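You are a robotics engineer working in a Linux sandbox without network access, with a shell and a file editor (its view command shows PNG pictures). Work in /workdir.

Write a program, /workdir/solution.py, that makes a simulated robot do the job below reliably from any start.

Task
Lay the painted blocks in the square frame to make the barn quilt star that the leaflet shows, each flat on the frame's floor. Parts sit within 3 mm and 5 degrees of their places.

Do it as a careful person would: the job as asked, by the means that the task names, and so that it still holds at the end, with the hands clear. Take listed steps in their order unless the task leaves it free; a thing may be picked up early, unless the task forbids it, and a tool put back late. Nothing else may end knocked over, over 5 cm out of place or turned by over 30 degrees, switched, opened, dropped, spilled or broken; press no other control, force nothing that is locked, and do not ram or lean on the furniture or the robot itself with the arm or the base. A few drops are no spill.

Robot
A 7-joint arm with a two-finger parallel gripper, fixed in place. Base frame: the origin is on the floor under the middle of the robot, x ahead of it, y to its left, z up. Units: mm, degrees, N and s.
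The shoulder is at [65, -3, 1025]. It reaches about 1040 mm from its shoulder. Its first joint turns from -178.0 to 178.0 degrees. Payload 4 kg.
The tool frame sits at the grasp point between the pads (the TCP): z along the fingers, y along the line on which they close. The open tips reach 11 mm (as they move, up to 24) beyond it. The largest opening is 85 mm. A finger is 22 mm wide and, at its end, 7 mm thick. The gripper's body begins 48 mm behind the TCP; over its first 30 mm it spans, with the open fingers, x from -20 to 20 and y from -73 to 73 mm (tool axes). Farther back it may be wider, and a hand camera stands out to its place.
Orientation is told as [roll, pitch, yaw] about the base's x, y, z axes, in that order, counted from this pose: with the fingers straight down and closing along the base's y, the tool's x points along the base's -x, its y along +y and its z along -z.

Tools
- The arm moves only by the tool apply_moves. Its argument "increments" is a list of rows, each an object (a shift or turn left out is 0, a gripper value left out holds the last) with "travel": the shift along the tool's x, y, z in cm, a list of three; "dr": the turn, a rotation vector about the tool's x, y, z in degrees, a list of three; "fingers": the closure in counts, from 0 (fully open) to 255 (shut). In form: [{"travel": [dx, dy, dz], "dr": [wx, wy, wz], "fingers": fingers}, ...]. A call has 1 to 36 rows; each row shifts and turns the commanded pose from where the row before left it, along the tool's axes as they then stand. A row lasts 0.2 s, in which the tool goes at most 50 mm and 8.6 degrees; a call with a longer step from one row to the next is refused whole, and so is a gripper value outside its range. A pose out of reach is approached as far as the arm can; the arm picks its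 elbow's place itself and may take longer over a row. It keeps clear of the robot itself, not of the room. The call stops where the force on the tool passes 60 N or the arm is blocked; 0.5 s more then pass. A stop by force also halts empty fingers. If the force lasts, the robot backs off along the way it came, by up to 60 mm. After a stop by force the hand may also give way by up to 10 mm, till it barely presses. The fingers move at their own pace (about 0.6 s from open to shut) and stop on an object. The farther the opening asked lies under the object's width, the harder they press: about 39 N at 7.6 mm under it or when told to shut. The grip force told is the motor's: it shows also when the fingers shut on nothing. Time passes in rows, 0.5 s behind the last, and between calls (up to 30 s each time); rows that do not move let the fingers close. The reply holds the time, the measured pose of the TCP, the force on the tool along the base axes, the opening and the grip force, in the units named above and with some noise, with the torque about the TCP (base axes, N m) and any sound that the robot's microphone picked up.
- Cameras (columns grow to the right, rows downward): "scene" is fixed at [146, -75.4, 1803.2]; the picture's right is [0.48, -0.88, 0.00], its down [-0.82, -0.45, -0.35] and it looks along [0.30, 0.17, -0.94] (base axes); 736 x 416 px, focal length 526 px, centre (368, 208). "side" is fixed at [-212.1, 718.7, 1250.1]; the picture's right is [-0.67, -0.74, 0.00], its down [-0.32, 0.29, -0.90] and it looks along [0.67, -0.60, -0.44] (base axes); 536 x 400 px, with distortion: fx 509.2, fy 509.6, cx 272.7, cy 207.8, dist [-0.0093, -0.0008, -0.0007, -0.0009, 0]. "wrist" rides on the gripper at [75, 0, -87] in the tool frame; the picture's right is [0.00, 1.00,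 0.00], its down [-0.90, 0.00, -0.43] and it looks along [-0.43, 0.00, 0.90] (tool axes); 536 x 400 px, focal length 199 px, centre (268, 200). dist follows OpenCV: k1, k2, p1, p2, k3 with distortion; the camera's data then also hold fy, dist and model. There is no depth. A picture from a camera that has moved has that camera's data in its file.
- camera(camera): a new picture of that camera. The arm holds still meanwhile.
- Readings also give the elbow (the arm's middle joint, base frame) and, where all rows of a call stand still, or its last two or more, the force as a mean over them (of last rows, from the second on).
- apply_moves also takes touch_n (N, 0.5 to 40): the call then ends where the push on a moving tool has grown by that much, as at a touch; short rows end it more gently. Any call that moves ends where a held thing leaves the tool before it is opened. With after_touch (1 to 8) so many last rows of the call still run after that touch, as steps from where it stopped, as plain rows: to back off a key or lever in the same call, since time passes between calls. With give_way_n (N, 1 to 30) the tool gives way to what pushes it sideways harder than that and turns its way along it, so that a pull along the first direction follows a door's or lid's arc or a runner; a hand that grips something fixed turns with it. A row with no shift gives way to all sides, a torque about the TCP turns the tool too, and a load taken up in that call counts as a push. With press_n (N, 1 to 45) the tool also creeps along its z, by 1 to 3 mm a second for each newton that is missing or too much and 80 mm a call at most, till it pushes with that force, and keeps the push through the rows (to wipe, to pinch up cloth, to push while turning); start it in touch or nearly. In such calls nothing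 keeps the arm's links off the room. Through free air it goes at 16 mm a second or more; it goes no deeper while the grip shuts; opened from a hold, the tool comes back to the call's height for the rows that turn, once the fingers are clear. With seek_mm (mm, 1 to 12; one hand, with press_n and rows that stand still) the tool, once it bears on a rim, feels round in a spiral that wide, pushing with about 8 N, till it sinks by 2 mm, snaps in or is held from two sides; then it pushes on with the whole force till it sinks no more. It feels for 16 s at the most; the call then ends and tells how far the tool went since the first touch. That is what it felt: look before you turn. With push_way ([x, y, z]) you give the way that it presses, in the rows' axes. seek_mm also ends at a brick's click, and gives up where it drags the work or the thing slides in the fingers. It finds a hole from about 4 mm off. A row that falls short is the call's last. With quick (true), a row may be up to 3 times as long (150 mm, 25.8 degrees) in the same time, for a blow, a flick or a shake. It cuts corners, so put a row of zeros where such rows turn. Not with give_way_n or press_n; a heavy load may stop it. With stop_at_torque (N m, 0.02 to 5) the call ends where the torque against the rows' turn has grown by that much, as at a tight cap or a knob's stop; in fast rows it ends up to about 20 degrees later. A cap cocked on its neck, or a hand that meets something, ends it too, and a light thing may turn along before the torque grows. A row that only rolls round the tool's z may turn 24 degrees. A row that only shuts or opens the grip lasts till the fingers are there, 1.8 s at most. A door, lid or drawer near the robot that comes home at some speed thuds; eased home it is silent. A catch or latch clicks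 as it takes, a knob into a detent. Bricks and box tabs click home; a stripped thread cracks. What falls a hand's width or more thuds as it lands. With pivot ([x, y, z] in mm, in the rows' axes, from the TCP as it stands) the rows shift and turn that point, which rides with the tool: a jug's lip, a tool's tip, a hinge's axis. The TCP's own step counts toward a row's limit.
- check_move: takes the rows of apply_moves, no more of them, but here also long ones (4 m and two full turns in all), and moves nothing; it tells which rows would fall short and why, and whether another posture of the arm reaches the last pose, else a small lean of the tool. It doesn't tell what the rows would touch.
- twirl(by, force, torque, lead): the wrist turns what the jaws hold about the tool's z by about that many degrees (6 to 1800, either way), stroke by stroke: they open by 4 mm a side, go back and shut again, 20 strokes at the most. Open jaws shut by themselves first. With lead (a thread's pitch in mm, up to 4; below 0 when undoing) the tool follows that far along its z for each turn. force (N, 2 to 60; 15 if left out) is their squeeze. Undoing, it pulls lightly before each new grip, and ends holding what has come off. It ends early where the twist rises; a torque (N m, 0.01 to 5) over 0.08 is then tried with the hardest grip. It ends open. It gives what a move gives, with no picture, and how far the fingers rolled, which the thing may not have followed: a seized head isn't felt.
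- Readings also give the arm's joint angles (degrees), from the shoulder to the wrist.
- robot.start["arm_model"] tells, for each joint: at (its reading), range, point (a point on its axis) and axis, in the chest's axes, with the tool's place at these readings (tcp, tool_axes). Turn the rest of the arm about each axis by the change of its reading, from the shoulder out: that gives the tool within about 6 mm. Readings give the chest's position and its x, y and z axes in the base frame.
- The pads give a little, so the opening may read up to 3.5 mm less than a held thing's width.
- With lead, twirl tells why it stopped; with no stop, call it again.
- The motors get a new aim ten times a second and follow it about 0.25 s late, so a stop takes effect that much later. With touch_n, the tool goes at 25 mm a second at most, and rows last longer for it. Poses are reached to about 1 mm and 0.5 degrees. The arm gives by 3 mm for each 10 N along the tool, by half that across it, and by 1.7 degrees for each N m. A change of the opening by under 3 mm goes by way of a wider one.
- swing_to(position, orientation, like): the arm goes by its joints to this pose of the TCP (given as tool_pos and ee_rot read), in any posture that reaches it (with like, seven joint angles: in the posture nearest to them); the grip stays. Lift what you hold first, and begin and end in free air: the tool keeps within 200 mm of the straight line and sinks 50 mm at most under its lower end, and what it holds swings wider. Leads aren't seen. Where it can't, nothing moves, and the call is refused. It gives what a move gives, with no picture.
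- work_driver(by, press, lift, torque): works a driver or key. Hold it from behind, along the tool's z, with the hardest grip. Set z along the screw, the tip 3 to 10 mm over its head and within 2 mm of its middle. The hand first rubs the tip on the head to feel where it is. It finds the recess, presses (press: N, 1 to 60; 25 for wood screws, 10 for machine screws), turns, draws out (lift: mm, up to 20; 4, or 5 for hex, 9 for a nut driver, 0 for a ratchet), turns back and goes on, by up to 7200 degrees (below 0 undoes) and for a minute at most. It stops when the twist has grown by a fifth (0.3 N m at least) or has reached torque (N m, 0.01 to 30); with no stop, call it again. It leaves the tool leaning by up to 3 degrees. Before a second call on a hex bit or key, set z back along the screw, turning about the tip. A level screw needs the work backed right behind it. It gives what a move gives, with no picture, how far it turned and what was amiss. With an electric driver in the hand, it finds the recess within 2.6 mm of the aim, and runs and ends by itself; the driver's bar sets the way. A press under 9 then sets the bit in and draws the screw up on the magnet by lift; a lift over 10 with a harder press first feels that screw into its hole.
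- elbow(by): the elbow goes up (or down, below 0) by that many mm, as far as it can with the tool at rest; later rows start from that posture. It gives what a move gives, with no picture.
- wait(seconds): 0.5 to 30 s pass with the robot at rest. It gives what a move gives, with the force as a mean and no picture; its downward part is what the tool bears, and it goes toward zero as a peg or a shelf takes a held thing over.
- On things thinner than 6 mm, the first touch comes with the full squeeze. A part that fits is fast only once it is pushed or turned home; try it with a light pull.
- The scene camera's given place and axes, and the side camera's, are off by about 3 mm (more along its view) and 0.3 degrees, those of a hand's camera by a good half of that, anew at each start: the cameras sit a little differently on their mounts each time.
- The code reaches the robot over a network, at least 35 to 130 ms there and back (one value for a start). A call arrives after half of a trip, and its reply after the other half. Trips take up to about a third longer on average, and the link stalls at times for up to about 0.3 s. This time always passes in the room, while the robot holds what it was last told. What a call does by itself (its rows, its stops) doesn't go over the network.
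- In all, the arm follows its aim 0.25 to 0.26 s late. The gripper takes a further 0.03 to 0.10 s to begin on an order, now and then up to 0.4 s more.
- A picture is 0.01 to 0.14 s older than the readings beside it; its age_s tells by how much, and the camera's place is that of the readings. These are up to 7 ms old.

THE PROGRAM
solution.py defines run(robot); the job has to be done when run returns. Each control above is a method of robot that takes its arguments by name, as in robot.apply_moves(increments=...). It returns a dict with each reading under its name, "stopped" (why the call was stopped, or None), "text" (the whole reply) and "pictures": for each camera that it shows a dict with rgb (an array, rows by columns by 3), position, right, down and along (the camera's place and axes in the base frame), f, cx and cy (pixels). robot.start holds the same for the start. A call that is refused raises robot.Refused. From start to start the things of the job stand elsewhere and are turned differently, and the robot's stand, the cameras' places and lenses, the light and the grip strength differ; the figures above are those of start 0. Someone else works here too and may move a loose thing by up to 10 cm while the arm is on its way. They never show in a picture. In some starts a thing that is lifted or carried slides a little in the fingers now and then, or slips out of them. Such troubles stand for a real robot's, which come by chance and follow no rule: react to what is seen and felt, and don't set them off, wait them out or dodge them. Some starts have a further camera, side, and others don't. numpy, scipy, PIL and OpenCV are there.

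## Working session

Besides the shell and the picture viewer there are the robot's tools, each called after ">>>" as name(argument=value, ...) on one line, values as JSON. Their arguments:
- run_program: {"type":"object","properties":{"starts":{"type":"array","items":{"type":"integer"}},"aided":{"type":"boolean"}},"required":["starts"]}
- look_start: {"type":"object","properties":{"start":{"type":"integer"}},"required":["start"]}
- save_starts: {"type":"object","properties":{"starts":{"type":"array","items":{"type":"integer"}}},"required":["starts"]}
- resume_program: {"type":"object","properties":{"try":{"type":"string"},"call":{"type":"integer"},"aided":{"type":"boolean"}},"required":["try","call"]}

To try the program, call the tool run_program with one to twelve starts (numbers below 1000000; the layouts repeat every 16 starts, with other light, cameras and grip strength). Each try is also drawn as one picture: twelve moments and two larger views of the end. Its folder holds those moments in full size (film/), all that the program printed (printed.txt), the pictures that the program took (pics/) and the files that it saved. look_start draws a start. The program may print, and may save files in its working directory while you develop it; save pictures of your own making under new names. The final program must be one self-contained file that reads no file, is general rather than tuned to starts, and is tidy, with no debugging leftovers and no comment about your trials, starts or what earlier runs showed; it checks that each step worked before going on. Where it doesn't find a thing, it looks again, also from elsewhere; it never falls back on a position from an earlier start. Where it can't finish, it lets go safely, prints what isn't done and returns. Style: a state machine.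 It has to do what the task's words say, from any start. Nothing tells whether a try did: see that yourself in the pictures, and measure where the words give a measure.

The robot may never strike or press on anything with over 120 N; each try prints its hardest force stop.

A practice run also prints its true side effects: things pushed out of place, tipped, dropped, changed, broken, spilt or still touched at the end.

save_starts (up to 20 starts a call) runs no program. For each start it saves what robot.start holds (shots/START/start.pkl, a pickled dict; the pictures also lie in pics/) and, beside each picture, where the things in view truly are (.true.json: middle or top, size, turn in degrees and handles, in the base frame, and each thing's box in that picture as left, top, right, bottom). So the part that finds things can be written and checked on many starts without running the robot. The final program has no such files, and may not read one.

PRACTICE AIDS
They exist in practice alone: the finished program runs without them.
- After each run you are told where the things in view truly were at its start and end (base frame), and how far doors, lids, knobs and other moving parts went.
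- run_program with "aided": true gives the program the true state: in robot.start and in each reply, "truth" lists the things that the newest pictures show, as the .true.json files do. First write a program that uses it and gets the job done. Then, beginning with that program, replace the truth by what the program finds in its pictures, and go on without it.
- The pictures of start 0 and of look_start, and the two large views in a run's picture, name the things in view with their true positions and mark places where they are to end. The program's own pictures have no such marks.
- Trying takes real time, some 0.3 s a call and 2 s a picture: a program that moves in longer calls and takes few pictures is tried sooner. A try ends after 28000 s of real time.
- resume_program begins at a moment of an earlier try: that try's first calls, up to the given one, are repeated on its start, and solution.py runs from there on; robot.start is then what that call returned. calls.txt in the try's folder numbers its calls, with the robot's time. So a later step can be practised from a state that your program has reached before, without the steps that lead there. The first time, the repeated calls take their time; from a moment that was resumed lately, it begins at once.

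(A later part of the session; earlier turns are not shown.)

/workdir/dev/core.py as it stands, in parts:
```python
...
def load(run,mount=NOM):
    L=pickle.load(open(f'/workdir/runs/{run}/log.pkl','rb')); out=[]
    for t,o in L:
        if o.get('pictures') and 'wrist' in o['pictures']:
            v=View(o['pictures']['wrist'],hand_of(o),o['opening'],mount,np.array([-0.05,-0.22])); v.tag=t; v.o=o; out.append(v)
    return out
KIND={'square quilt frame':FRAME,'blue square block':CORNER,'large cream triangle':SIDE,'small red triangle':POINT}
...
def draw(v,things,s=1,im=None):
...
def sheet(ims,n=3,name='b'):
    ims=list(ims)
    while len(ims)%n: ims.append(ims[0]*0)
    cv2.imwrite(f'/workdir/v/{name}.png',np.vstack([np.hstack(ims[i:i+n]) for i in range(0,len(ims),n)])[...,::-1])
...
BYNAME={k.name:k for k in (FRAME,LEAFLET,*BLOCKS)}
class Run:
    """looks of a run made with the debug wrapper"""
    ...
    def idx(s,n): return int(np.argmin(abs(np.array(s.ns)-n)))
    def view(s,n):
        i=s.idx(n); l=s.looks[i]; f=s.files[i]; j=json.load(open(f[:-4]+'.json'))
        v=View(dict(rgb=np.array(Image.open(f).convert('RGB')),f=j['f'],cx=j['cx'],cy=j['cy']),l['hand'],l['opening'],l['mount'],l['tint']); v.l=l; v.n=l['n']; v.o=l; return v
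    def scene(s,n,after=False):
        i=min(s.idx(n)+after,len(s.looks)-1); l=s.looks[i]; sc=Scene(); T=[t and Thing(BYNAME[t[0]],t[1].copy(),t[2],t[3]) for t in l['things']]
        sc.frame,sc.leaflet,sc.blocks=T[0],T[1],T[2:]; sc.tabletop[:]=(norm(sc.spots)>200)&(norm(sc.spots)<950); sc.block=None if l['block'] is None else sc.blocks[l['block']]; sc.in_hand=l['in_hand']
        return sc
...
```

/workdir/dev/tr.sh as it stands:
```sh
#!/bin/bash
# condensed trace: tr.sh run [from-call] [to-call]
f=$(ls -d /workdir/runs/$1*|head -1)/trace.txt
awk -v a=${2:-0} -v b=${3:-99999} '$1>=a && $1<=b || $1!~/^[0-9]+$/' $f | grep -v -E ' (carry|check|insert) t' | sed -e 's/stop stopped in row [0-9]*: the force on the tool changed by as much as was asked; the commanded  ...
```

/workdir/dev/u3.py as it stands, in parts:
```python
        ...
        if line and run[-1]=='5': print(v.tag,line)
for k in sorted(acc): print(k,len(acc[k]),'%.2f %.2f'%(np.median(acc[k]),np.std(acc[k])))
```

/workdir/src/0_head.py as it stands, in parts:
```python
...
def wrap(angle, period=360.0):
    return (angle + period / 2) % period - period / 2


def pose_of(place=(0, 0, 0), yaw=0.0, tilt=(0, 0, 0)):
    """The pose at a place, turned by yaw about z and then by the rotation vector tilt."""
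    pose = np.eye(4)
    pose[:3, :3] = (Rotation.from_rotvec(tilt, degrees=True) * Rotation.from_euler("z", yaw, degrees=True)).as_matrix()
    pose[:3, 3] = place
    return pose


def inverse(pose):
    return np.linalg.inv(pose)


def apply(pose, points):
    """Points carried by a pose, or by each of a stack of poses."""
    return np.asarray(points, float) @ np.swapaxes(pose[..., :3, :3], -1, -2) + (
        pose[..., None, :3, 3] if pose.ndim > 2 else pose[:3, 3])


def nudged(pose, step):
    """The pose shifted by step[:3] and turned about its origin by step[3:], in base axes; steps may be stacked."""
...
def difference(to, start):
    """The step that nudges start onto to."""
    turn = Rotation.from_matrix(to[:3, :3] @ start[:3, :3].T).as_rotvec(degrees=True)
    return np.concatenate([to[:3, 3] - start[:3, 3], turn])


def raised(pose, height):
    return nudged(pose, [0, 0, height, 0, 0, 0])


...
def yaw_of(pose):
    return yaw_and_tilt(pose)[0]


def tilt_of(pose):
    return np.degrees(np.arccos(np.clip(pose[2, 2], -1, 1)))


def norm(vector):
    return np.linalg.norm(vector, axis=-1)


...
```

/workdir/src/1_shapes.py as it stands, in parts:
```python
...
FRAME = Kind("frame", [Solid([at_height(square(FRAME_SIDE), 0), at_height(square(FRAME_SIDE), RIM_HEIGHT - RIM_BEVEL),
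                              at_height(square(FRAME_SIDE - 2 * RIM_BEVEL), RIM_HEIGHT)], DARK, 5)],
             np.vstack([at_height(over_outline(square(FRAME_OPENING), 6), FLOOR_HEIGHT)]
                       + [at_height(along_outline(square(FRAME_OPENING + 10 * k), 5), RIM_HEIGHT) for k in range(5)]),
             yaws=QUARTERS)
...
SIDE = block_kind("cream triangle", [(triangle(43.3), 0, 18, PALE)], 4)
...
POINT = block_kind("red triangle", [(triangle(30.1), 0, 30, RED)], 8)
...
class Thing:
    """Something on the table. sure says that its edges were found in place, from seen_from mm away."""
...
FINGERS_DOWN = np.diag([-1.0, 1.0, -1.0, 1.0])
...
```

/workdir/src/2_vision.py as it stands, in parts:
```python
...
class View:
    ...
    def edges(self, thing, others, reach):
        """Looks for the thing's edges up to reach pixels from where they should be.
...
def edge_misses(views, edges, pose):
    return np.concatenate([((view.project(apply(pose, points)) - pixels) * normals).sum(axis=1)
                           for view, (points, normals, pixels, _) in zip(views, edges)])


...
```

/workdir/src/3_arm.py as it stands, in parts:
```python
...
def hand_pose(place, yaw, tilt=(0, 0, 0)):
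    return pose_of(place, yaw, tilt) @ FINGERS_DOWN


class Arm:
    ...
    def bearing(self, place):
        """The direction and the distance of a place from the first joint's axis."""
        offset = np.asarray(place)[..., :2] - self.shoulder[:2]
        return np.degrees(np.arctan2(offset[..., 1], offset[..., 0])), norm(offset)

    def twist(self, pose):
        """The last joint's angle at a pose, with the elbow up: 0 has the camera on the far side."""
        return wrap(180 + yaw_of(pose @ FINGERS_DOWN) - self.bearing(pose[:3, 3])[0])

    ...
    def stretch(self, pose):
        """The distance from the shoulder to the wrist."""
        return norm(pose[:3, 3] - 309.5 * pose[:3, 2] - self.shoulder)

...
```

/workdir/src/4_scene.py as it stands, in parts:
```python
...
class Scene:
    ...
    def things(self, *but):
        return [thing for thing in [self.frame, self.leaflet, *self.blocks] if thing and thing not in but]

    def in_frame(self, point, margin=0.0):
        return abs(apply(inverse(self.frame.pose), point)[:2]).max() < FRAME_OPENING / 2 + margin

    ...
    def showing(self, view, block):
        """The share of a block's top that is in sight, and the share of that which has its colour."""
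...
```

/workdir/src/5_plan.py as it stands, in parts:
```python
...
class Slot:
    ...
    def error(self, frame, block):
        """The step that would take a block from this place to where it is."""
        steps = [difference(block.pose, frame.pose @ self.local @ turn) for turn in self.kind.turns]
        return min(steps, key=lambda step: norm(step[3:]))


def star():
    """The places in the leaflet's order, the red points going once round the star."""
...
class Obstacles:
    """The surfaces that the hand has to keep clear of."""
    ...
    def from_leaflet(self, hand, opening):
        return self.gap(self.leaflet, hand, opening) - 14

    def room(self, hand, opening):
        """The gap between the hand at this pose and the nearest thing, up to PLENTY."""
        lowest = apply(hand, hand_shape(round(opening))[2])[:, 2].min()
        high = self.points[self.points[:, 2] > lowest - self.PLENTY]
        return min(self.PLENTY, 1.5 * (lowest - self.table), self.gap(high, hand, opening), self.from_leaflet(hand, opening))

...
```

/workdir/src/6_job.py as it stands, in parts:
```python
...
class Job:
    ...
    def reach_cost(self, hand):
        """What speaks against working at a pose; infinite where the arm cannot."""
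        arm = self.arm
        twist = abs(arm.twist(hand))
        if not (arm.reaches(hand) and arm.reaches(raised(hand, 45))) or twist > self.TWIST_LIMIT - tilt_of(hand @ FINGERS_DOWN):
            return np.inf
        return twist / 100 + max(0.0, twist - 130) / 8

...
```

```bash
cd /workdir; python - <<'EOF'
import pickle,numpy as np,glob
L=pickle.load(open(sorted(glob.glob('runs/*/L.pkl'))[-1],'rb'))
for t,rows,p,j,d in L: print(t,' '.join('%.1f'%x if abs(x)>.05 else '.' for x in d), end=' | ')
EOF
```

```text
zero 0.1 -0.1 . . . . | zero 0.1 0.1 . . . . | zero . . . . . . | t0 0.2 -0.1 -0.1 . . . . | t0 0.2 -0.7 -0.9 1.1 . . . | t0 0.2 0.1 0.1 -0.1 . . . | t0 0.2 0.7 1.0 -0.1 . . . | t0 0.2 -0.1 -0.1 -0.1 . . . | t0 0.2 . . . . . . | t0 0.2 -0.8 0.3 1.0 . . . | t0 0.2 0.6 1.1 -0.9 . . . | t0 -0.2 -0.1 -0.1 0.1 . . . | t0 -0.2 -0.7 -0.9 -1.2 . . . | t0 -0.2 0.1 -0.1 1.3 . . . | t0 -0.2 -0.3 1.5 -1.2 . . . | t0 -0.2 0.3 -0.1 1.1 . . . | t0 -0.2 -0.8 -0.8 0.2 . . . | t0 -0.2 -0.7 0.7 0.9 . . . | t0 -0.2 -0.1 0.1 -0.9 . . . | t0 0.5 . . 0.1 . . . | t0 -0.5 1.1 -0.7 -0.2 . . . | t0 1.0 0.7 -0.7 -0.2 . . . | t0 -1.0 -1.0 0.5 0.3 . . . | t0 2.0 1.6 0.3 -0.1 . . . | t0 -2.0 -2.2 0.4 0.2 . . . | t1 0.2 -0.9 -1.1 -0.3 . . . | t1 0.2 0.1 -0.1 0.1 . . . | t1 0.2 -0.1 0.1 -0.1 . . . | t1 0.2 0.8 0.9 0.3 . . . | t1 0.2 0.5 1.0 -0.1 . . . | t1 0.2 -0.1 -0.1 . . . . | t1 0.2 0.3 . 1.1 . . . | t1 0.2 . . -0.1 . . . | t1 -0.2 -0.4 -0.6 -1.0 . . . | t1 -0.2 0.1 0.1 0.1 . . . | t1 -0.2 . . . . . . | t1 -0.2 -0.4 -0.9 . . . . | t1 -0.2 0.9 -0.5 -0.2 . . . | t1 -0.2 -0.1 . . . . . | t1 -0.2 -0.4 1.6 0.1 . . . | t1 -0.2 -0.6 -1.1 . . . . | t1 0.5 0.6 0.4 . . . . | t1 -0.5 -0.5 -0.7 -0.2 . . . | t1 1.0 0.6 0.8 -1.0 . . . | t1 -1.0 -0.6 -0.4 0.6 . . . | t1 2.0 -0.1 1.5 0.2 . . . | t1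 -2.0 1.8 -1.4 -0.1 . . . | t2 0.2 -0.7 -1.0 0.2 . . . | t2 0.2 -0.8 0.9 1.0 . . . | t2 0.2 0.5 0.7 1.0 . . . | t2 0.2 -0.5 -0.7 -0.2 . . . | t2 0.2 0.2 -0.1 -1.1 . . . | t2 0.2 -0.1 -0.1 0.1 . . . | t2 0.2 . . . . . . | t2 0.2 0.5 0.9 1.2 . . . | t2 -0.2 . . . . . . | t2 -0.2 . . . . . . | t2 -0.2 0.3 -0.1 -1.2 . . . | t2 -0.2 -0.4 -0.4 -0.3 . . . | t2 -0.2 -0.3 . -1.0 . . . | t2 -0.2 -0.1 -0.1 0.1 . . . | t2 -0.2 0.1 0.1 . . . . | t2 -0.2 -0.1 -0.1 . . . . | t2 0.5 0.1 0.1 1.0 . . . | t2 -0.5 -0.1 -0.1 -1.0 . . . | t2 1.0 0.8 -0.8 1.2 . . . | t2 -1.0 -0.4 0.8 -2.4 . . . | t2 2.0 -0.1 -0.2 2.5 . . . | t2 -2.0 0.1 -0.1 -0.9 . . . | r0 0.1 -0.1 -0.1 0.2 . . . | r0 0.1 . . -0.1 . . . | r0 0.1 1.3 -0.5 -1.1 0.4 -0.3 . | r0 0.1 . . . . . . | r0 0.1 -1.0 0.7 1.1 . . . | r0 0.1 . . -0.1 . . . | r0 0.1 -0.1 0.1 . 0.3 0.4 . | r0 0.1 -1.2 -0.1 . . . . | r0 -0.1 0.1 -0.1 . . . . | r0 -0.1 0.4 -0.6 -0.4 . . . | r0 -0.1 0.3 0.4 0.1 . . . | r0 -0.1 0.4 0.1 0.1 . . . | r0 -0.1 0.2 -0.2 . -0.3 -0.4 . | r0 -0.1 -0.1 0.1 . . . . | r0 -0.1 . . . . . . | r0 -0.1 -0.1 -0.2 . -0.4 0.3 . | r0 0.3 -0.8 0.8 -0.2 0.4 -0.3 . | r0 -0.3 . -0.4 0.4 -0.4 0.3 . | r0 0.7 0.6 . -0.5 0.9 -0.1 . | r0 -0.7 0.1 -0.3 0.1 -0.7 -0.1 . | r2 0.1 . 0.1 -0.1 . . . | r2 0.1 -0.7 -1.2 . . . . | r2 0.1 0.1 0.1 0.1 . . . | r2 0.1 . . . . . . | r2 0.1 1.5 0.4 -0.1 . . 0.5 | r2 0.1 -0.5 -0.5 0.4 . 0.1 . | r2 0.1 0.7 0.9 0.1 . -0.1 . | r2 0.1 -0.8 0.9 0.3 . . . | r2 -0.1 0.1 -0.1 . . 0.1 . | r2 -0.1 . . . . -0.1 . | r2 -0.1 . . . . . . | r2 -0.1 . . . . . . | r2 -0.1 . . . . . -0.5 | r2 -0.1 . . . . . . | r2 -0.1 . . . . . . | r2 -0.1 . . . . . . | r2 0.3 . . . . . . | r2 -0.3 . . . . . . | r2 0.7 -0.2 -0.2 0.8 . . 0.5 | r2 -0.7 0.1 0.1 -0.1 . . -0.5 | z 2.0 -0.1 -0.1 2.4 . . . | z 2.0 . -0.9 1.1 . . . | z 2.0 0.2 -0.3 1.9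 . . . | z 2.0 -0.3 0.4 2.2 . . . | z 2.0 0.4 -0.1 1.0 . . . | z 2.0 -0.1 -0.4 2.9 . . . | z 2.0 -0.1 . 0.8 . . . | z 2.0 -0.4 0.8 2.6 . . . | z 2.0 . 0.1 2.0 . . . | z 2.0 0.4 -0.1 2.1 . . . | z -2.0 0.4 -0.8 -3.0 . 0.1 . | z -2.0 0.1 . -2.0 . . . | z -2.0 -0.9 0.7 -2.1 . . . | z -2.0 . . -0.8 . -0.1 . | z -2.0 0.1 -0.1 -2.2 . 0.1 . | z -2.0 0.3 0.4 -1.4 . -0.1 . | z -2.0 -0.1 -0.1 -2.0 . . . | z -2.0 -0.4 -0.9 -2.1 . 0.1 . | z -2.0 -1.1 0.6 -2.1 . . . | z -2.0 1.4 0.2 -2.1 . -0.1 . | z10rows 20.0 -0.3 0.8 18.9 . . . | z10rows -20.0 1.4 0.4 -19.0 . 0.1 . | z10rows 20.0 -2.0 0.1 21.0 . -0.1 . | z10rows -20.0 1.2 -0.3 -21.3 . 0.1 . | touch 20.0 -1.1 0.2 20.9 . -0.1 . | touch -20.0 1.1 -0.6 -21.8 . 0.1 . | touch 20.0 -0.4 -0.7 21.4 . -0.1 . | touch -20.0 -0.2 -0.5 -20.0 . 0.1 . | 
```

```bash
cd /workdir; cat > dev/q1.py <<'EOF'
from core import *
L=pickle.load(open(sorted(glob.glob('/workdir/runs/*/L.pkl'))[-1],'rb'))
aim=hand_pose([490,54,900],-133); A=[]
for t,rows,p,j,d in L:
    for r in rows: aim=aim@pose_of(np.array(r.get('travel',[0,0,0]))*10,0,r.get('dr',(0,0,0)))
    A.append((aim.copy(),p))
if __name__=='__main__':
  for (t,*_),(a,p) in list(zip(L,A))[2:69]: print(t,*['%.2f'%x for x in a[:3,3]-[490,54,900]],'|',*['%.1f'%x for x in p[:3,3]-[490,54,900]])
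  E=np.array([difference(p,a) for a,p in A]); print(E.mean(0),E.std(0),E.min(0),E.max(0))
EOF
cd dev; python q1.py
```

```text
zero 0.00 0.00 0.00 | 0.4 2.1 -0.4
t0 0.2 0.14 0.15 0.00 | 0.3 2.1 -0.4
t0 0.2 0.27 0.29 0.00 | -0.8 2.2 -1.5
t0 0.2 0.41 0.44 0.00 | -0.7 2.2 -1.4
t0 0.2 0.55 0.59 0.00 | 0.5 2.0 -1.3
t0 0.2 0.68 0.73 0.00 | 0.4 2.0 -1.2
t0 0.2 0.82 0.88 0.00 | 0.4 2.0 -1.2
t0 0.2 0.95 1.02 0.00 | 0.1 1.2 -2.2
t0 0.2 1.09 1.17 0.00 | 1.3 0.9 -1.3
t0 -0.2 0.95 1.02 0.00 | 1.2 0.9 -1.4
t0 -0.2 0.82 0.88 0.00 | 0.1 1.0 -0.2
t0 -0.2 0.68 0.73 0.00 | 0.1 1.1 -1.5
t0 -0.2 0.55 0.59 0.00 | 1.0 -0.1 -0.3
t0 -0.2 0.41 0.44 0.00 | 1.1 0.2 -1.4
t0 -0.2 0.27 0.29 0.00 | 0.0 0.2 -1.6
t0 -0.2 0.14 0.15 0.00 | 0.0 -0.8 -2.5
t0 -0.2 0.00 0.00 0.00 | 0.0 -0.9 -1.6
t0 0.5 0.34 0.37 0.00 | 0.0 -0.9 -1.7
t0 -0.5 0.00 0.00 0.00 | 0.2 0.4 -1.5
t0 1.0 0.68 0.73 0.00 | 0.2 1.4 -1.3
t0 -1.0 0.00 0.00 0.00 | -0.1 0.3 -1.6
t0 2.0 1.36 1.46 0.00 | 1.2 1.3 -1.5
t0 -2.0 0.00 0.00 0.00 | 0.0 -0.6 -1.7
t1 0.2 0.15 -0.14 0.00 | -1.4 -0.5 -1.4
t1 0.2 0.29 -0.27 0.00 | -1.4 -0.4 -1.5
t1 0.2 0.44 -0.41 0.00 | -1.4 -0.5 -1.4
t1 0.2 0.59 -0.55 0.00 | -0.2 -0.5 -1.7
t1 0.2 0.73 -0.68 0.00 | 0.9 -0.8 -1.6
t1 0.2 0.88 -0.82 0.00 | 0.8 -0.8 -1.6
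t1 0.2 1.02 -0.95 0.00 | 1.0 -0.6 -2.7
t1 0.2 1.17 -1.09 0.00 | 1.0 -0.6 -2.6
t1 -0.2 1.02 -0.95 0.00 | 0.3 -0.5 -1.6
t1 -0.2 0.88 -0.82 0.00 | 0.4 -0.5 -1.7
t1 -0.2 0.73 -0.68 0.00 | 0.4 -0.5 -1.7
t1 -0.2 0.59 -0.55 0.00 | -0.5 -0.2 -1.7
t1 -0.2 0.44 -0.41 0.00 | -0.2 0.8 -1.5
t1 -0.2 0.29 -0.27 0.00 | -0.3 0.7 -1.5
t1 -0.2 0.15 -0.14 0.00 | 0.6 -0.7 -1.6
t1 -0.2 0.00 0.00 0.00 | -0.6 -0.4 -1.6
t1 0.5 0.37 -0.34 0.00 | 0.1 -0.3 -1.6
t1 -0.5 0.00 0.00 0.00 | -0.8 -0.2 -1.4
t1 1.0 0.73 -0.68 0.00 | 0.2 -0.3 -0.4
t1 -1.0 0.00 0.00 0.00 | -0.5 -0.4 -1.0
t1 2.0 1.46 -1.36 0.00 | 0.5 -1.5 -1.2
t1 -2.0 0.00 0.00 0.00 | 0.7 0.8 -1.1
t2 0.2 0.00 0.00 -0.20 | -0.5 1.0 -1.3
t2 0.2 0.00 0.00 -0.40 | -0.4 -0.2 -2.3
t2 0.2 0.00 0.00 -0.60 | 0.4 -0.3 -3.3
t2 0.2 0.00 0.00 -0.80 | -0.4 -0.2 -3.1
t2 0.2 0.00 0.00 -1.00 | -0.3 0.0 -2.0
t2 0.2 0.00 0.00 -1.20 | -0.4 0.0 -2.1
t2 0.2 0.00 0.00 -1.40 | -0.4 0.0 -2.1
t2 0.2 0.00 0.00 -1.60 | 0.6 -0.3 -3.3
t2 -0.2 0.00 0.00 -1.40 | 0.6 -0.3 -3.3
t2 -0.2 0.00 0.00 -1.20 | 0.6 -0.3 -3.3
t2 -0.2 0.00 0.00 -1.00 | 0.7 0.0 -2.1
t2 -0.2 0.00 0.00 -0.80 | 0.1 0.0 -1.8
t2 -0.2 0.00 0.00 -0.60 | -0.1 -0.2 -0.8
t2 -0.2 0.00 0.00 -0.40 | -0.2 -0.2 -0.9
t2 -0.2 0.00 0.00 -0.20 | -0.1 -0.2 -0.9
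t2 -0.2 0.00 0.00 0.00 | -0.2 -0.2 -0.9
t2 0.5 0.00 0.00 -0.50 | 0.0 -0.2 -1.9
t2 -0.5 0.00 0.00 0.00 | -0.1 -0.2 -0.9
t2 1.0 0.00 0.00 -1.00 | -0.1 0.9 -2.1
t2 -1.0 0.00 0.00 0.00 | 0.2 0.0 0.3
t2 2.0 0.00 0.00 -2.00 | 0.0 0.1 -2.2
t2 -2.0 0.00 0.00 0.00 | 0.0 0.2 -1.3
[-0.22  0.28 -1.31  0.   -0.03 -0.08] [0.55 0.67 0.57 0.06 0.14 0.07] [-1.84 -1.27 -2.7  -0.35 -0.29 -0.2 ] [1.2  2.1  0.3  0.28 0.28 0.3 ]
```

```bash
cd /workdir; dev/tr.sh 012_start4 215 330 | cut -c1-130 | head -40; dev/tr.sh 012_start8 220 270; dev/tr.sh 012_start1 583 625; cd dev; python - <<'EOF'
from core import *
R=Run('012_start8'); s=R.scene(659)
for b in s.blocks:
    if not s.in_frame(b.place): print(b.kind.name,b.place,yaw_of(b.pose),b.sure,apply(inverse(s.leaflet.pose),b.place))
print([ (i,sl.error(s.frame,min([b for b in s.blocks if b.kind is sl.kind],key=lambda b:norm(sl.error(s.frame,b)[:2])))[[0,1,5]].round(1).tolist()) for i,sl in enumerate(star()) if i>7])
EOF
```

```text
217 touch [549.2, 330.7, 772.3] [0.3, -0.5, 0.3]
217 release t295 crea [549.5 329.7 786.2 -154.3 0.4]
221 approach t299 crea [549.8 330.6 740.2 -153.6 0.0]
223 grasp t302 slot 7 ASIDE w43 lean 0 cost 0 open 55
230 put_aside t309 crea [549.9 330.2 740.1 -153.5 0.1]
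234 touch [550.4, 330.9, 772.3] [-0.6, -0.2, 0.9]
234 release t315 crea [550.4 329.4 786.6 -153.7 0.4]
238 approach t319 crea [549.6 330.4 740.2 -153.6 0.0]
240 grasp t322 slot 7 ASIDE w43 lean 0 cost 0 open 55
246 put_aside t328 crea [550.1 330.0 740.1 -153.2 0.1]
250 touch [550.6, 330.8, 772.7] [0.4, 0.0, 0.0]
250 release t334 crea [550.8 330.1 785.5 -153.3 0.3]
254 approach t338 crea [550.3 330.5 740.2 -152.7 0.0]
256 grasp t340 slot 7 ASIDE w43 lean 0 cost 0 open 55
264 put_aside t349 crea [550.8 329.9 740.1 -151.9 0.1]
268 touch [548.8, 329.7, 772.4] [0.4, -0.6, 0.3]
268 release t355 crea [549.7 329.4 786.7 -152.0 0.4]
272 approach t359 crea [549.7 329.7 740.2 -152.0 0.0]
274 grasp t361 slot 7 ASIDE w43 lean 0 cost 0 open 55
280 put_aside t368 crea [550.2 329.5 740.1 -151.5 0.1]
284 touch [550.2, 330.8, 772.6] [0.0, -0.1, 1.0]
284 release t374 crea [549.5 330.4 786.0 -151.6 0.1]
288 approach t378 crea [550.5 330.6 740.2 -151.6 0.0]
290 grasp t380 slot 7 ASIDE w43 lean 0 cost 0 open 55
299 put_aside t390 crea [550.5 330.5 740.1 -151.2 0.2]
303 touch [551.2, 331.4, 772.7] [0.4, 0.7, 0.8]
303 release t396 crea [550.4 330.1 786.1 -151.4 0.2]
307 approach t400 crea [550.8 330.4 740.2 -150.8 0.0]
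309 grasp t402 slot 7 ASIDE w43 lean 0 cost 0 open 55
317 put_aside t410 crea [551.0 330.0 740.1 -150.6 0.2]
321 touch [550.4, 330.9, 773.0] [-0.4, -1.0, 1.7]
321 release t417 crea [550.5 328.4 786.6 -150.8 0.4]
325 approach t421 crea [550.0 330.0 740.2 -150.8 0.0]
327 grasp t423 slot 7 ASIDE w43 lean 0 cost 0 open 55
221 touch [432.4, 342.3, 800.0] [-0.4, -0.2, 0.5]
221 release t278 crea [431.8 340.6 788.4 -43.0 0.4]
225 PLACED 6 [-0.4 -0.0 0.0 0.0 0.0 0.0] True True
225 approach t282 crea [747.1 329.3 740.1 -50.1 0.0]
227 grasp t286 slot 7 ASIDE w61 lean 16 cost 20 open 73
233 in hand [-0.4 1.1 -0.2 0.1 -0.0 -0.3]
234 put_aside t293 crea [745.8 326.9 740.2 -50.0 0.0]
238 touch [645.5, 45.2, 768.1] [0.0, -0.4, 0.4]
238 release t301 crea [638.1 60.0 790.0 -49.9 0.0]
242 approach t305 crea [639.9 59.8 740.1 -49.8 0.0]
244 grasp t308 slot 7 direct w43 lean 0 cost 0 open 55
264 touch [529.3, 346.3, 799.3] [-0.1, -0.3, 0.1]
264 release t330 crea [529.7 345.8 789.6 47.3 0.1]
268 PLACED 7 [0.2 0.0 0.0 0.0 0.0 -0.4] True True
268 approach t334 cent [498.8 98.7 740.1 -29.0 0.0]
270 grasp t337 slot 8 direct w44 lean 0 cost 0 open 56
584 PLACED 15 [0.6 -0.2 0.0 0.0 0.0 -1.2] True True
584 approach t730 red [780.2 330.3 739.9 84.7 0.0]
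586 new crea [864.0 144.9 739.9] True
586 grasp t734 slot 16 ASIDE w58 lean 24 cost 15 open 70
593 put_aside t742 red [779.7 329.7 739.8 85.8 0.3]
595 in hand [-1.1 1.4 1.7 -2.5 1.4 -1.7]
597 touch [627.9, 256.6, 781.7] [0.3, -0.4, -0.1]
597 release t749 red [620.9 258.0 784.0 86.4 3.2]
601 approach t753 red [619.5 259.0 739.9 84.6 0.0]
603 grasp t757 slot 16 direct w30 lean 0 cost 40 open 42
red triangle [212.6  779.16 740.1 ] -78.65946681925016 True [-73.85 345.11  -0.  ]
[(8, [0.1, 0.7, 0.5]), (9, [0.3, -0.2, 0.1]), (10, [-0.6, 2.3, 1.1]), (11, [-0.2, 0.0, -0.4]), (12, [-0.2, -0.5, 0.2]), (13, [-1.2, 0.8, 0.1]), (14, [-0.0, -0.5, -0.0]), (15, [1.4, 0.1, -0.3]), (16, [2.7, -32.2, 179.7])]
```

```bash
cd /workdir/dev; cat >> core.py <<'EOF'
class FakeRobot:
    class Refused(Exception): pass
    def __init__(s,n): s.start=pickle.load(open(f'/workdir/shots/{n%16}/start.pkl','rb'))
def job_at(R,n,after=False):
    j=Job(FakeRobot(int(R.dir.split('start')[-1]))); j.scene=R.scene(n,after); l=R.looks[R.idx(n)]; j.arm.aim=j.arm.pose=l['hand'].copy(); j.mount=l['mount']; j.block=j.scene.block; j.in_hand=j.scene.in_hand; return j
EOF
python - <<'EOF'
from core import *
R=Run('012_start4'); j=job_at(R,240); j.slot=j.slots[7]; ob=Obstacles(j.scene,j.block); print(j.arm.shoulder)
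for g in GRIPS[SIDE][:6]:
    h=j.scene.frame.pose@j.slot.local@g.hand; print(g.lean,g.cost,h[:3,3],'twist %.0f stretch %.0f'%(j.arm.twist(h),j.arm.stretch(h)),'%.1f %.1f'%(ob.room(h,g.width+4),ob.from_leaflet(h,50)))
for b in j.scene.blocks: print(b.kind.name[:4],b.place,round(yaw_of(b.pose)),b.sure,end='; ')
R=Run('012_start8'); j=job_at(R,659); j.block=[b for b in j.scene.blocks if not j.scene.in_frame(b.place)][0]; ob=Obstacles(j.scene,j.block); print(j.arm.shoulder,j.arm.bearing(j.block.place))
for g in GRIPS[POINT]:
    h=j.block.pose@g.hand
    if j.arm.stretch(h)<725: print(g.lean,'%.0f %.0f'%(g.width,g.cost),'twist %.0f stretch %.0f %.0f'%(j.arm.twist(h),j.arm.stretch(h),j.arm.stretch(raised(h,45))),'%.1f %.1f'%(ob.room(h,g.width+5),ob.from_leaflet(h,50)),j.reach_cost(h))
EOF
```

```text
[  59.9    -0.02 1025.  ]
0 0.0 [451.64  -3.91 799.2 ] twist -175 stretch 401 3.5 inf
0 0.0 [451.64  -3.91 799.2 ] twist 5 stretch 401 3.5 inf
-8 4.0 [448.59  -4.14 799.4 ] twist -175 stretch 355 2.2 inf
8 4.0 [454.69  -3.68 799.4 ] twist -175 stretch 445 2.2 inf
-8 4.0 [454.69  -3.68 799.4 ] twist 5 stretch 445 2.2 inf
8 4.0 [448.59  -4.14 799.4 ] twist 5 stretch 355 2.2 inf
red  [627.58 110.08 740.21] -107 True; red  [ 573.46 -125.82  740.21] 128 True; blue [384.94  -8.42 767.21] 4 True; crea [513.19  68.64 767.21] 94 True; crea [441.77 131.94 767.21] -176 True; blue [508.67 135.97 767.21] 4 True; red  [ 451.12 -178.52  740.21] 175 True; red  [495.91 504.4  740.21] -157 True; blue [374.   125.35 767.21] 4 True; red  [665.24 347.5  740.21] -51 True; red  [ 516.35 -290.49  740.21] 179 True; crea [379.41  58.92 767.21] -86 True; red  [397.57 440.63 740.21] -115 True; red  [389.05 290.22 740.21] -81 True; blue [519.58   2.1  767.21] 4 True; crea [549.61 330.36 740.21] -154 True;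 [  60.      0.11 1024.8 ] (np.float64(78.91748706313554), np.float64(793.8571121382566))
16 30 8 twist 23 stretch 712 717 8.0 inf inf
-16 30 8 twist -157 stretch 712 717 8.0 inf inf
24 30 12 twist 23 stretch 672 676 8.0 inf 0.226885505553214
-24 30 12 twist -157 stretch 672 676 8.0 inf inf
32 30 16 twist 23 stretch 635 638 8.0 inf 0.22770138892536637
-32 30 16 twist -157 stretch 635 638 8.0 inf inf
40 30 20 twist 23 stretch 602 603 8.0 inf 0.22845384883216469
-40 30 20 twist -157 stretch 602 603 8.0 inf inf
16 42 20 twist -23 stretch 723 728 8.0 inf inf
-16 42 20 twist 157 stretch 723 728 8.0 inf inf
48 30 24 twist 23 stretch 574 573 8.0 inf 0.22912686421345937
-48 30 24 twist -157 stretch 574 573 8.0 inf inf
24 42 24 twist -23 stretch 683 687 8.0 inf 0.2335490084770015
-24 42 24 twist 157 stretch 683 687 8.0 inf inf
32 42 28 twist -23 stretch 646 649 8.0 inf 0.23432874050568814
-32 42 28 twist 157 stretch 646 649 8.0 inf inf
40 42 32 twist -24 stretch 614 615 8.0 inf 0.23504750913964245
-40 42 32 twist 156 stretch 614 615 8.0 inf inf
48 42 36 twist -24 stretch 587 585 8.0 inf 0.23569010606142599
-48 42 36 twist 156 stretch 587 585 8.0 inf inf
```

```bash
cd /workdir/dev; cat > w6.py <<'EOF'
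from core import *
for run in sys.argv[1:]:
    R=Run(run); E=[]; big=[]
    for i,l in enumerate(R.looks[:-1]):
        nx=R.looks[i+1]
        if l['in_hand'] is None or l['block'] is None or l['truth'] is None: continue
        if nx['in_hand'] is None: continue
        k=BYNAME[l['things'][2+l['block']][0]]; est=l['hand']@nx['in_hand']; mid=apply(est,[0,0,k.height/2])
        c=[t for t in l['truth'] if KIND.get(t['name']) is k and norm(np.array(t['centre'])-mid)<12]
        if not c: continue
        e=np.r_[l['hand'][:3,:3].T@(mid-c[0]['centre']),wrap(yaw_of(est)-c[0]['yaw'],90),tilt_of(est)]; E.append(e)
        if norm(e[:3])>1.8 or abs(e[3])>1.5: big.append((l['n'],k.name[:3],e.round(1).tolist()))
    E=np.array(E); print(run,len(E),'mean',E.mean(0),'sd',E.std(0)); print('    ',str(big[:7]).replace(', ',','))
EOF
python w6.py 012_start{0,1,3,4,5,6,7,8}
```

```text
012_start0 40 mean [-0.96 -0.02  1.72 -0.21  0.42] sd [1.04 0.56 1.57 1.3  0.63]
     [(337,'cre',[-1.9,-0.5,3.9,-2.0,0.1]),(340,'cre',[-1.5,-0.9,3.4,-2.2,0.2]),(342,'cre',[-2.0,0.0,3.1,-2.2,0.4]),(355,'cre',[-1.9,0.2,4.0,-1.8,0.3]),(357,'cre',[-1.5,0.0,3.3,-1.8,0.2]),(370,'cre',[-2.2,-0.7,3.2,-1.6,0.2]),(372,'cre',[-1.8,-0.6,3.1,-2.1,0.5])]
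012_start1 45 mean [-0.21  0.1   0.36 -0.09  0.26] sd [0.41 0.43 0.34 0.5  0.27]
     []
012_start3 50 mean [-0.25  0.04  0.4   0.12  0.24] sd [0.65 0.52 0.88 0.52 0.32]
     [(678,'red',[-1.7,-0.4,2.8,-0.0,1.8]),(681,'red',[-2.3,-1.2,2.8,-0.6,0.1]),(683,'red',[-2.1,-1.5,2.6,-0.3,0.1]),(694,'red',[-1.6,-1.0,2.4,-0.9,0.2])]
012_start4 44 mean [-0.01  0.23 -0.03  0.2   0.16] sd [0.28 0.32 0.11 0.34 0.14]
     []
012_start5 52 mean [-0.18 -0.18  0.2  -0.74  0.32] sd [0.65 0.58 0.82 1.43 0.7 ]
     [(353,'red',[-0.3,-0.1,0.3,-3.1,4.9]),(355,'red',[0.4,-0.8,-0.1,-3.3,0.1]),(367,'red',[0.1,-0.6,-0.1,-2.9,0.3]),(369,'red',[0.1,-0.8,-0.1,-2.9,0.1]),(383,'red',[0.4,-0.9,-0.6,-2.9,0.1]),(385,'red',[0.3,-0.4,-0.1,-2.9,0.3]),(399,'red',[0.5,-1.2,-0.4,-3.0,0.2])]
012_start6 38 mean [-0.23  0.14  0.57 -0.33  0.24] sd [0.39 0.31 0.33 0.58 0.14]
     []
012_start7 44 mean [-0.33  0.32  0.29  0.75  0.32] sd [0.46 0.44 0.46 1.11 0.53]
     [(309,'red',[-0.7,1.5,0.3,3.0,3.3]),(312,'red',[-0.4,1.0,-0.5,2.6,0.2]),(314,'red',[-0.1,0.8,-0.6,2.3,0.2]),(321,'red',[-0.5,0.9,-0.4,2.8,0.1]),(323,'red',[-0.2,0.3,0.4,2.8,0.2]),(332,'red',[-0.9,0.5,-0.0,2.8,0.2]),(334,'red',[-0.7,0.3,0.3,2.1,0.3])]
012_start8 45 mean [0.15 0.01 0.32 0.32 0.19] sd [0.53 0.43 0.5  0.43 0.33]
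     [(326,'red',[-1.0,-0.6,1.8,0.2,0.1]),(328,'red',[-1.1,-1.1,0.9,-0.6,0.2])]
```

```bash
cd /workdir/dev; cat > w7.py <<'EOF'
from core import *
ims=[]
for run,n in (('012_start5',353),('012_start7',309),('012_start0',490),('012_start3',678),('012_start0',337),('012_start8',326)):
    R=Run(run); v=R.view(n); s=R.scene(n); b=s.block; b.pose=v.hand@s.in_hand; o=s.things(b)
    fit=Fit(b,[v],o,[1.5,1.5,.3,.3,.3,2]); free=Fit(b,[v],o,[3,3,3,5,5,5],(5,3,2,1.5)); print(run,n,v.n,'%.2f %.2f'%(fit.support,free.support),fit.marks,difference(fit.pose,b.pose),difference(free.pose,b.pose))
    k=4; im=draw(v,[b],k); e=v.edges(b,o,3)
    for p,w in zip(e[2],e[3]): cv2.circle(im,tuple(np.rint((p+.5)*k-.5).astype(int).tolist()),2,(0,255,0) if w>.35 else (255,255,0) if w>0 else (255,0,255),-1)
    ims.append(im[190*k:290*k,215*k:321*k])
sheet(ims,3)
EOF
python w7.py
```

```text
012_start5 353 353 0.84 0.97 74 [ 0.25  0.24  0.02 -0.01 -0.02  0.04] [-1.18 -0.99  0.8  -4.71  2.14 -3.01]
012_start7 309 309 0.80 0.96 76 [-0.7   0.05 -0.16  0.07  0.09  0.31] [-1.64 -0.65 -0.17 -1.85  2.73  2.8 ]
012_start0 490 490 0.65 0.90 63 [-0.18 -0.18 -0.01 -0.1   0.   -0.58] [-2.66  0.47 -2.82 -2.36  1.24 -0.05]
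012_start3 678 678 0.73 0.94 64 [-0.   -0.7  -0.12 -0.02  0.04  1.1 ] [ 1.5  -1.79 -2.72 -1.55  1.    0.02]
012_start0 337 337 0.77 0.79 62 [ 0.12 -0.25  0.05  0.12  0.02 -0.47] [-0.07  0.5   0.61  0.87  1.78 -0.58]
012_start8 326 326 0.96 0.83 79 [ 0.21  0.09  0.01  0.01 -0.03  0.28] [ 1.92  0.21  0.17 -0.26 -3.18 -0.37]
```

View /workdir/v/b.png

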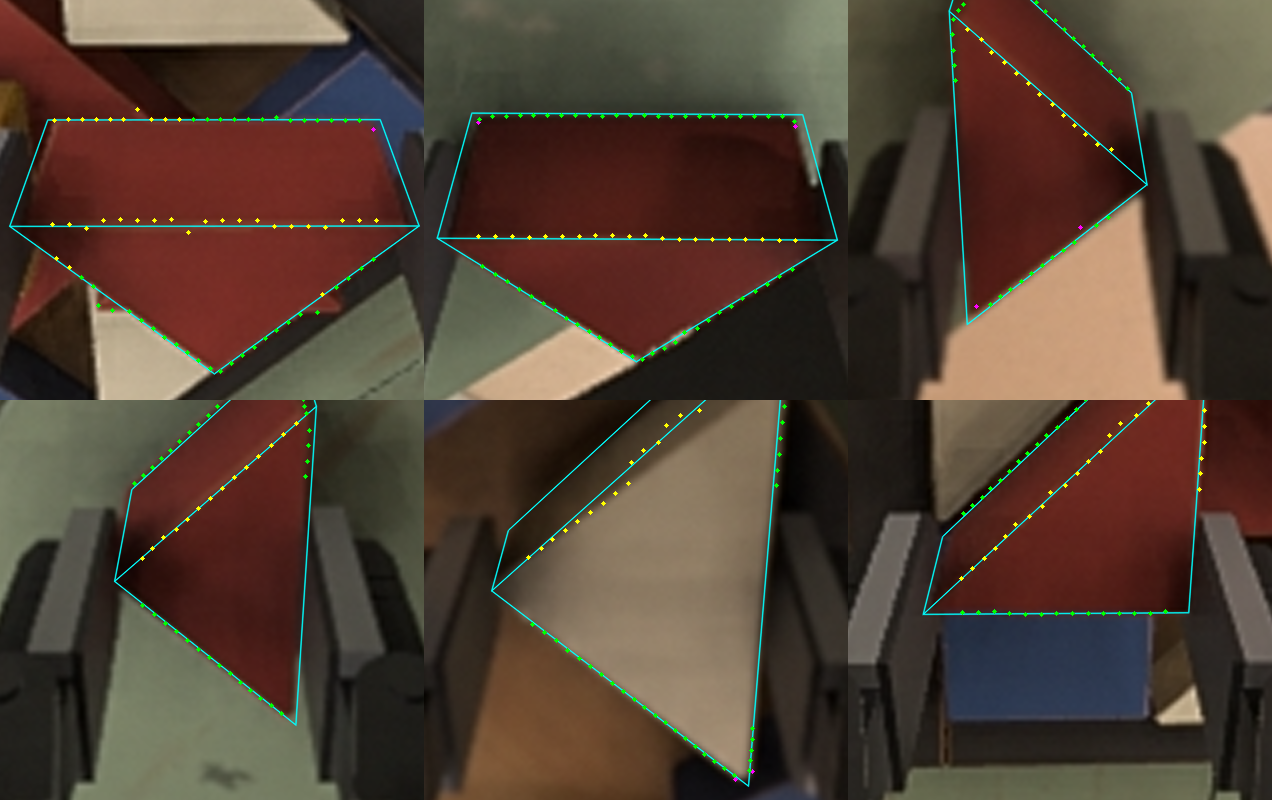

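```bash
cd /workdir/dev; cat > w8.py <<'EOF'
from core import *
# true slides in the hand
for run in sys.argv[1:]:
    R=Run(run); first=None; out=[]
    for i,l in enumerate(R.looks[:-1]):
        if l['in_hand'] is None or l['block'] is None: first=None; continue
        k=BYNAME[l['things'][2+l['block']][0]]; est=l['hand']@l['in_hand']; mid=apply(est,[0,0,k.height/2])
        c=[t for t in l['truth'] if KIND.get(t['name']) is k and norm(np.array(t['centre'])-mid)<15]
        if not c: continue
        e=np.r_[apply(inverse(l['hand']),c[0]['centre']),c[0]['yaw']-yaw_of(l['hand']@FINGERS_DOWN)]
        if first is None: first=e
        d=e-first; d[3]=wrap(d[3])
        if norm(d[:3])>1.9 or abs(d[3])>1.6: out.append((l['n'],k.name[:3],d.round(1).tolist())); first=e
    print(run,str(out).replace(', ',','))
EOF
python w8.py 012_start{0,1,3,4,5,6,7,8}; cat > w9.py <<'EOF'
from core import *
from scipy.optimize import least_squares
for run in sys.argv[1:]:
    R=Run(run); res={}
    for g in (1,1.5,2.2):
        D=collections.defaultdict(list)
        for n in R.ns[10:90:2]:
            v=R.view(n); s=R.scene(n,True); 
            if s.in_hand is not None: s.block.pose=v.hand@s.in_hand
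            ref=np.median(v.rgb); v.rgb=(ref/g*(v.rgb/ref)**g).astype(np.float32)
            for b in s.things(s.leaflet):
                if norm(b.place-v.eye)>230 or (b is s.block and s.in_hand is not None) or (b.kind is not FRAME and (s.in_frame(b.place) or s.showing(v,b)[0]<.95)): continue
                o=s.things(b); f=Fit(b,[v],o,3*ON_A_LEVEL)
                if f.support<.5: continue
                e=v.edges(Thing(b.kind,f.pose),o,2); k=e[3]>.5
                if k.sum()<25: continue
                e=[x[k] for x in e]
                r=least_squares(lambda x: edge_misses([v],[e],nudged(f.pose,[x[0],x[1],0,0,0,x[2]]))+x[3],np.zeros(4),loss='soft_l1',f_scale=.4)
                D[b.kind.name[:3]].append((r.x[3],np.sqrt(np.mean(r.fun**2))))
        print(run,g,{k:np.median(x,0).round(2).tolist() for k,x in sorted(D.items())})
EOF
python w9.py 012_start{0,3,4,5,7}
```

```text
012_start0 [(405,'cre',[-0.8,-0.0,2.7,-0.7]),(578,'red',[0.1,1.6,0.5,-5.8])]
012_start1 []
012_start3 []
012_start4 []
012_start5 []
012_start6 []
012_start7 []
012_start8 []
012_start0 1 {'blu': [-0.18, 0.35], 'cen': [0.01, 0.35], 'cre': [-0.31, 0.31], 'fra': [0.15, 0.34], 'red': [-0.24, 0.6]}
012_start0 1.5 {'blu': [-0.18, 0.3], 'cen': [0.12, 0.32], 'cre': [-0.3, 0.32], 'fra': [0.39, 0.23], 'red': [-0.28, 0.61]}
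012_start0 2.2 {'blu': [-0.17, 0.22], 'cen': [0.23, 0.31], 'cre': [-0.41, 0.26], 'fra': [0.62, 0.21], 'red': [-0.37, 0.55]}
012_start3 1 {'blu': [-0.32, 0.3], 'cre': [0.04, 0.24], 'fra': [0.0, 0.21], 'red': [-0.2, 0.3]}
012_start3 1.5 {'blu': [-0.27, 0.3], 'cre': [-0.02, 0.2], 'fra': [0.17, 0.17], 'red': [-0.24, 0.36]}
012_start3 2.2 {'blu': [-0.19, 0.36], 'cre': [0.21, 0.15], 'fra': [0.31, 0.14], 'red': [-0.17, 0.38]}
012_start4 1 {'cre': [-0.4, 0.23], 'fra': [-0.0, 0.18], 'red': [0.13, 0.34]}
012_start4 1.5 {'cre': [-0.41, 0.22], 'fra': [0.14, 0.14], 'red': [0.04, 0.32]}
012_start4 2.2 {'cre': [-0.4, 0.22], 'fra': [0.21, 0.14], 'red': [-0.05, 0.35]}
012_start5 1 {'blu': [-0.3, 0.32], 'cre': [-0.38, 0.27], 'fra': [-0.18, 0.2], 'red': [-0.12, 0.31]}
012_start5 1.5 {'blu': [-0.25, 0.33], 'cre': [-0.35, 0.19], 'fra': [-0.02, 0.15], 'red': [-0.09, 0.3]}
012_start5 2.2 {'blu': [-0.21, 0.36], 'cre': [-0.41, 0.19], 'fra': [0.06, 0.13], 'red': [-0.09, 0.32]}
012_start7 1 {'blu': [-0.3, 0.29], 'cre': [-0.19, 0.37], 'fra': [-0.19, 0.22], 'red': [-0.22, 0.41]}
012_start7 1.5 {'blu': [-0.26, 0.31], 'cre': [-0.24, 0.37], 'fra': [-0.03, 0.17], 'red': [-0.2, 0.41]}
012_start7 2.2 {'blu': [-0.21, 0.33], 'cre': [-0.29, 0.36], 'fra': [0.07, 0.16], 'red': [-0.2, 0.41]}
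```

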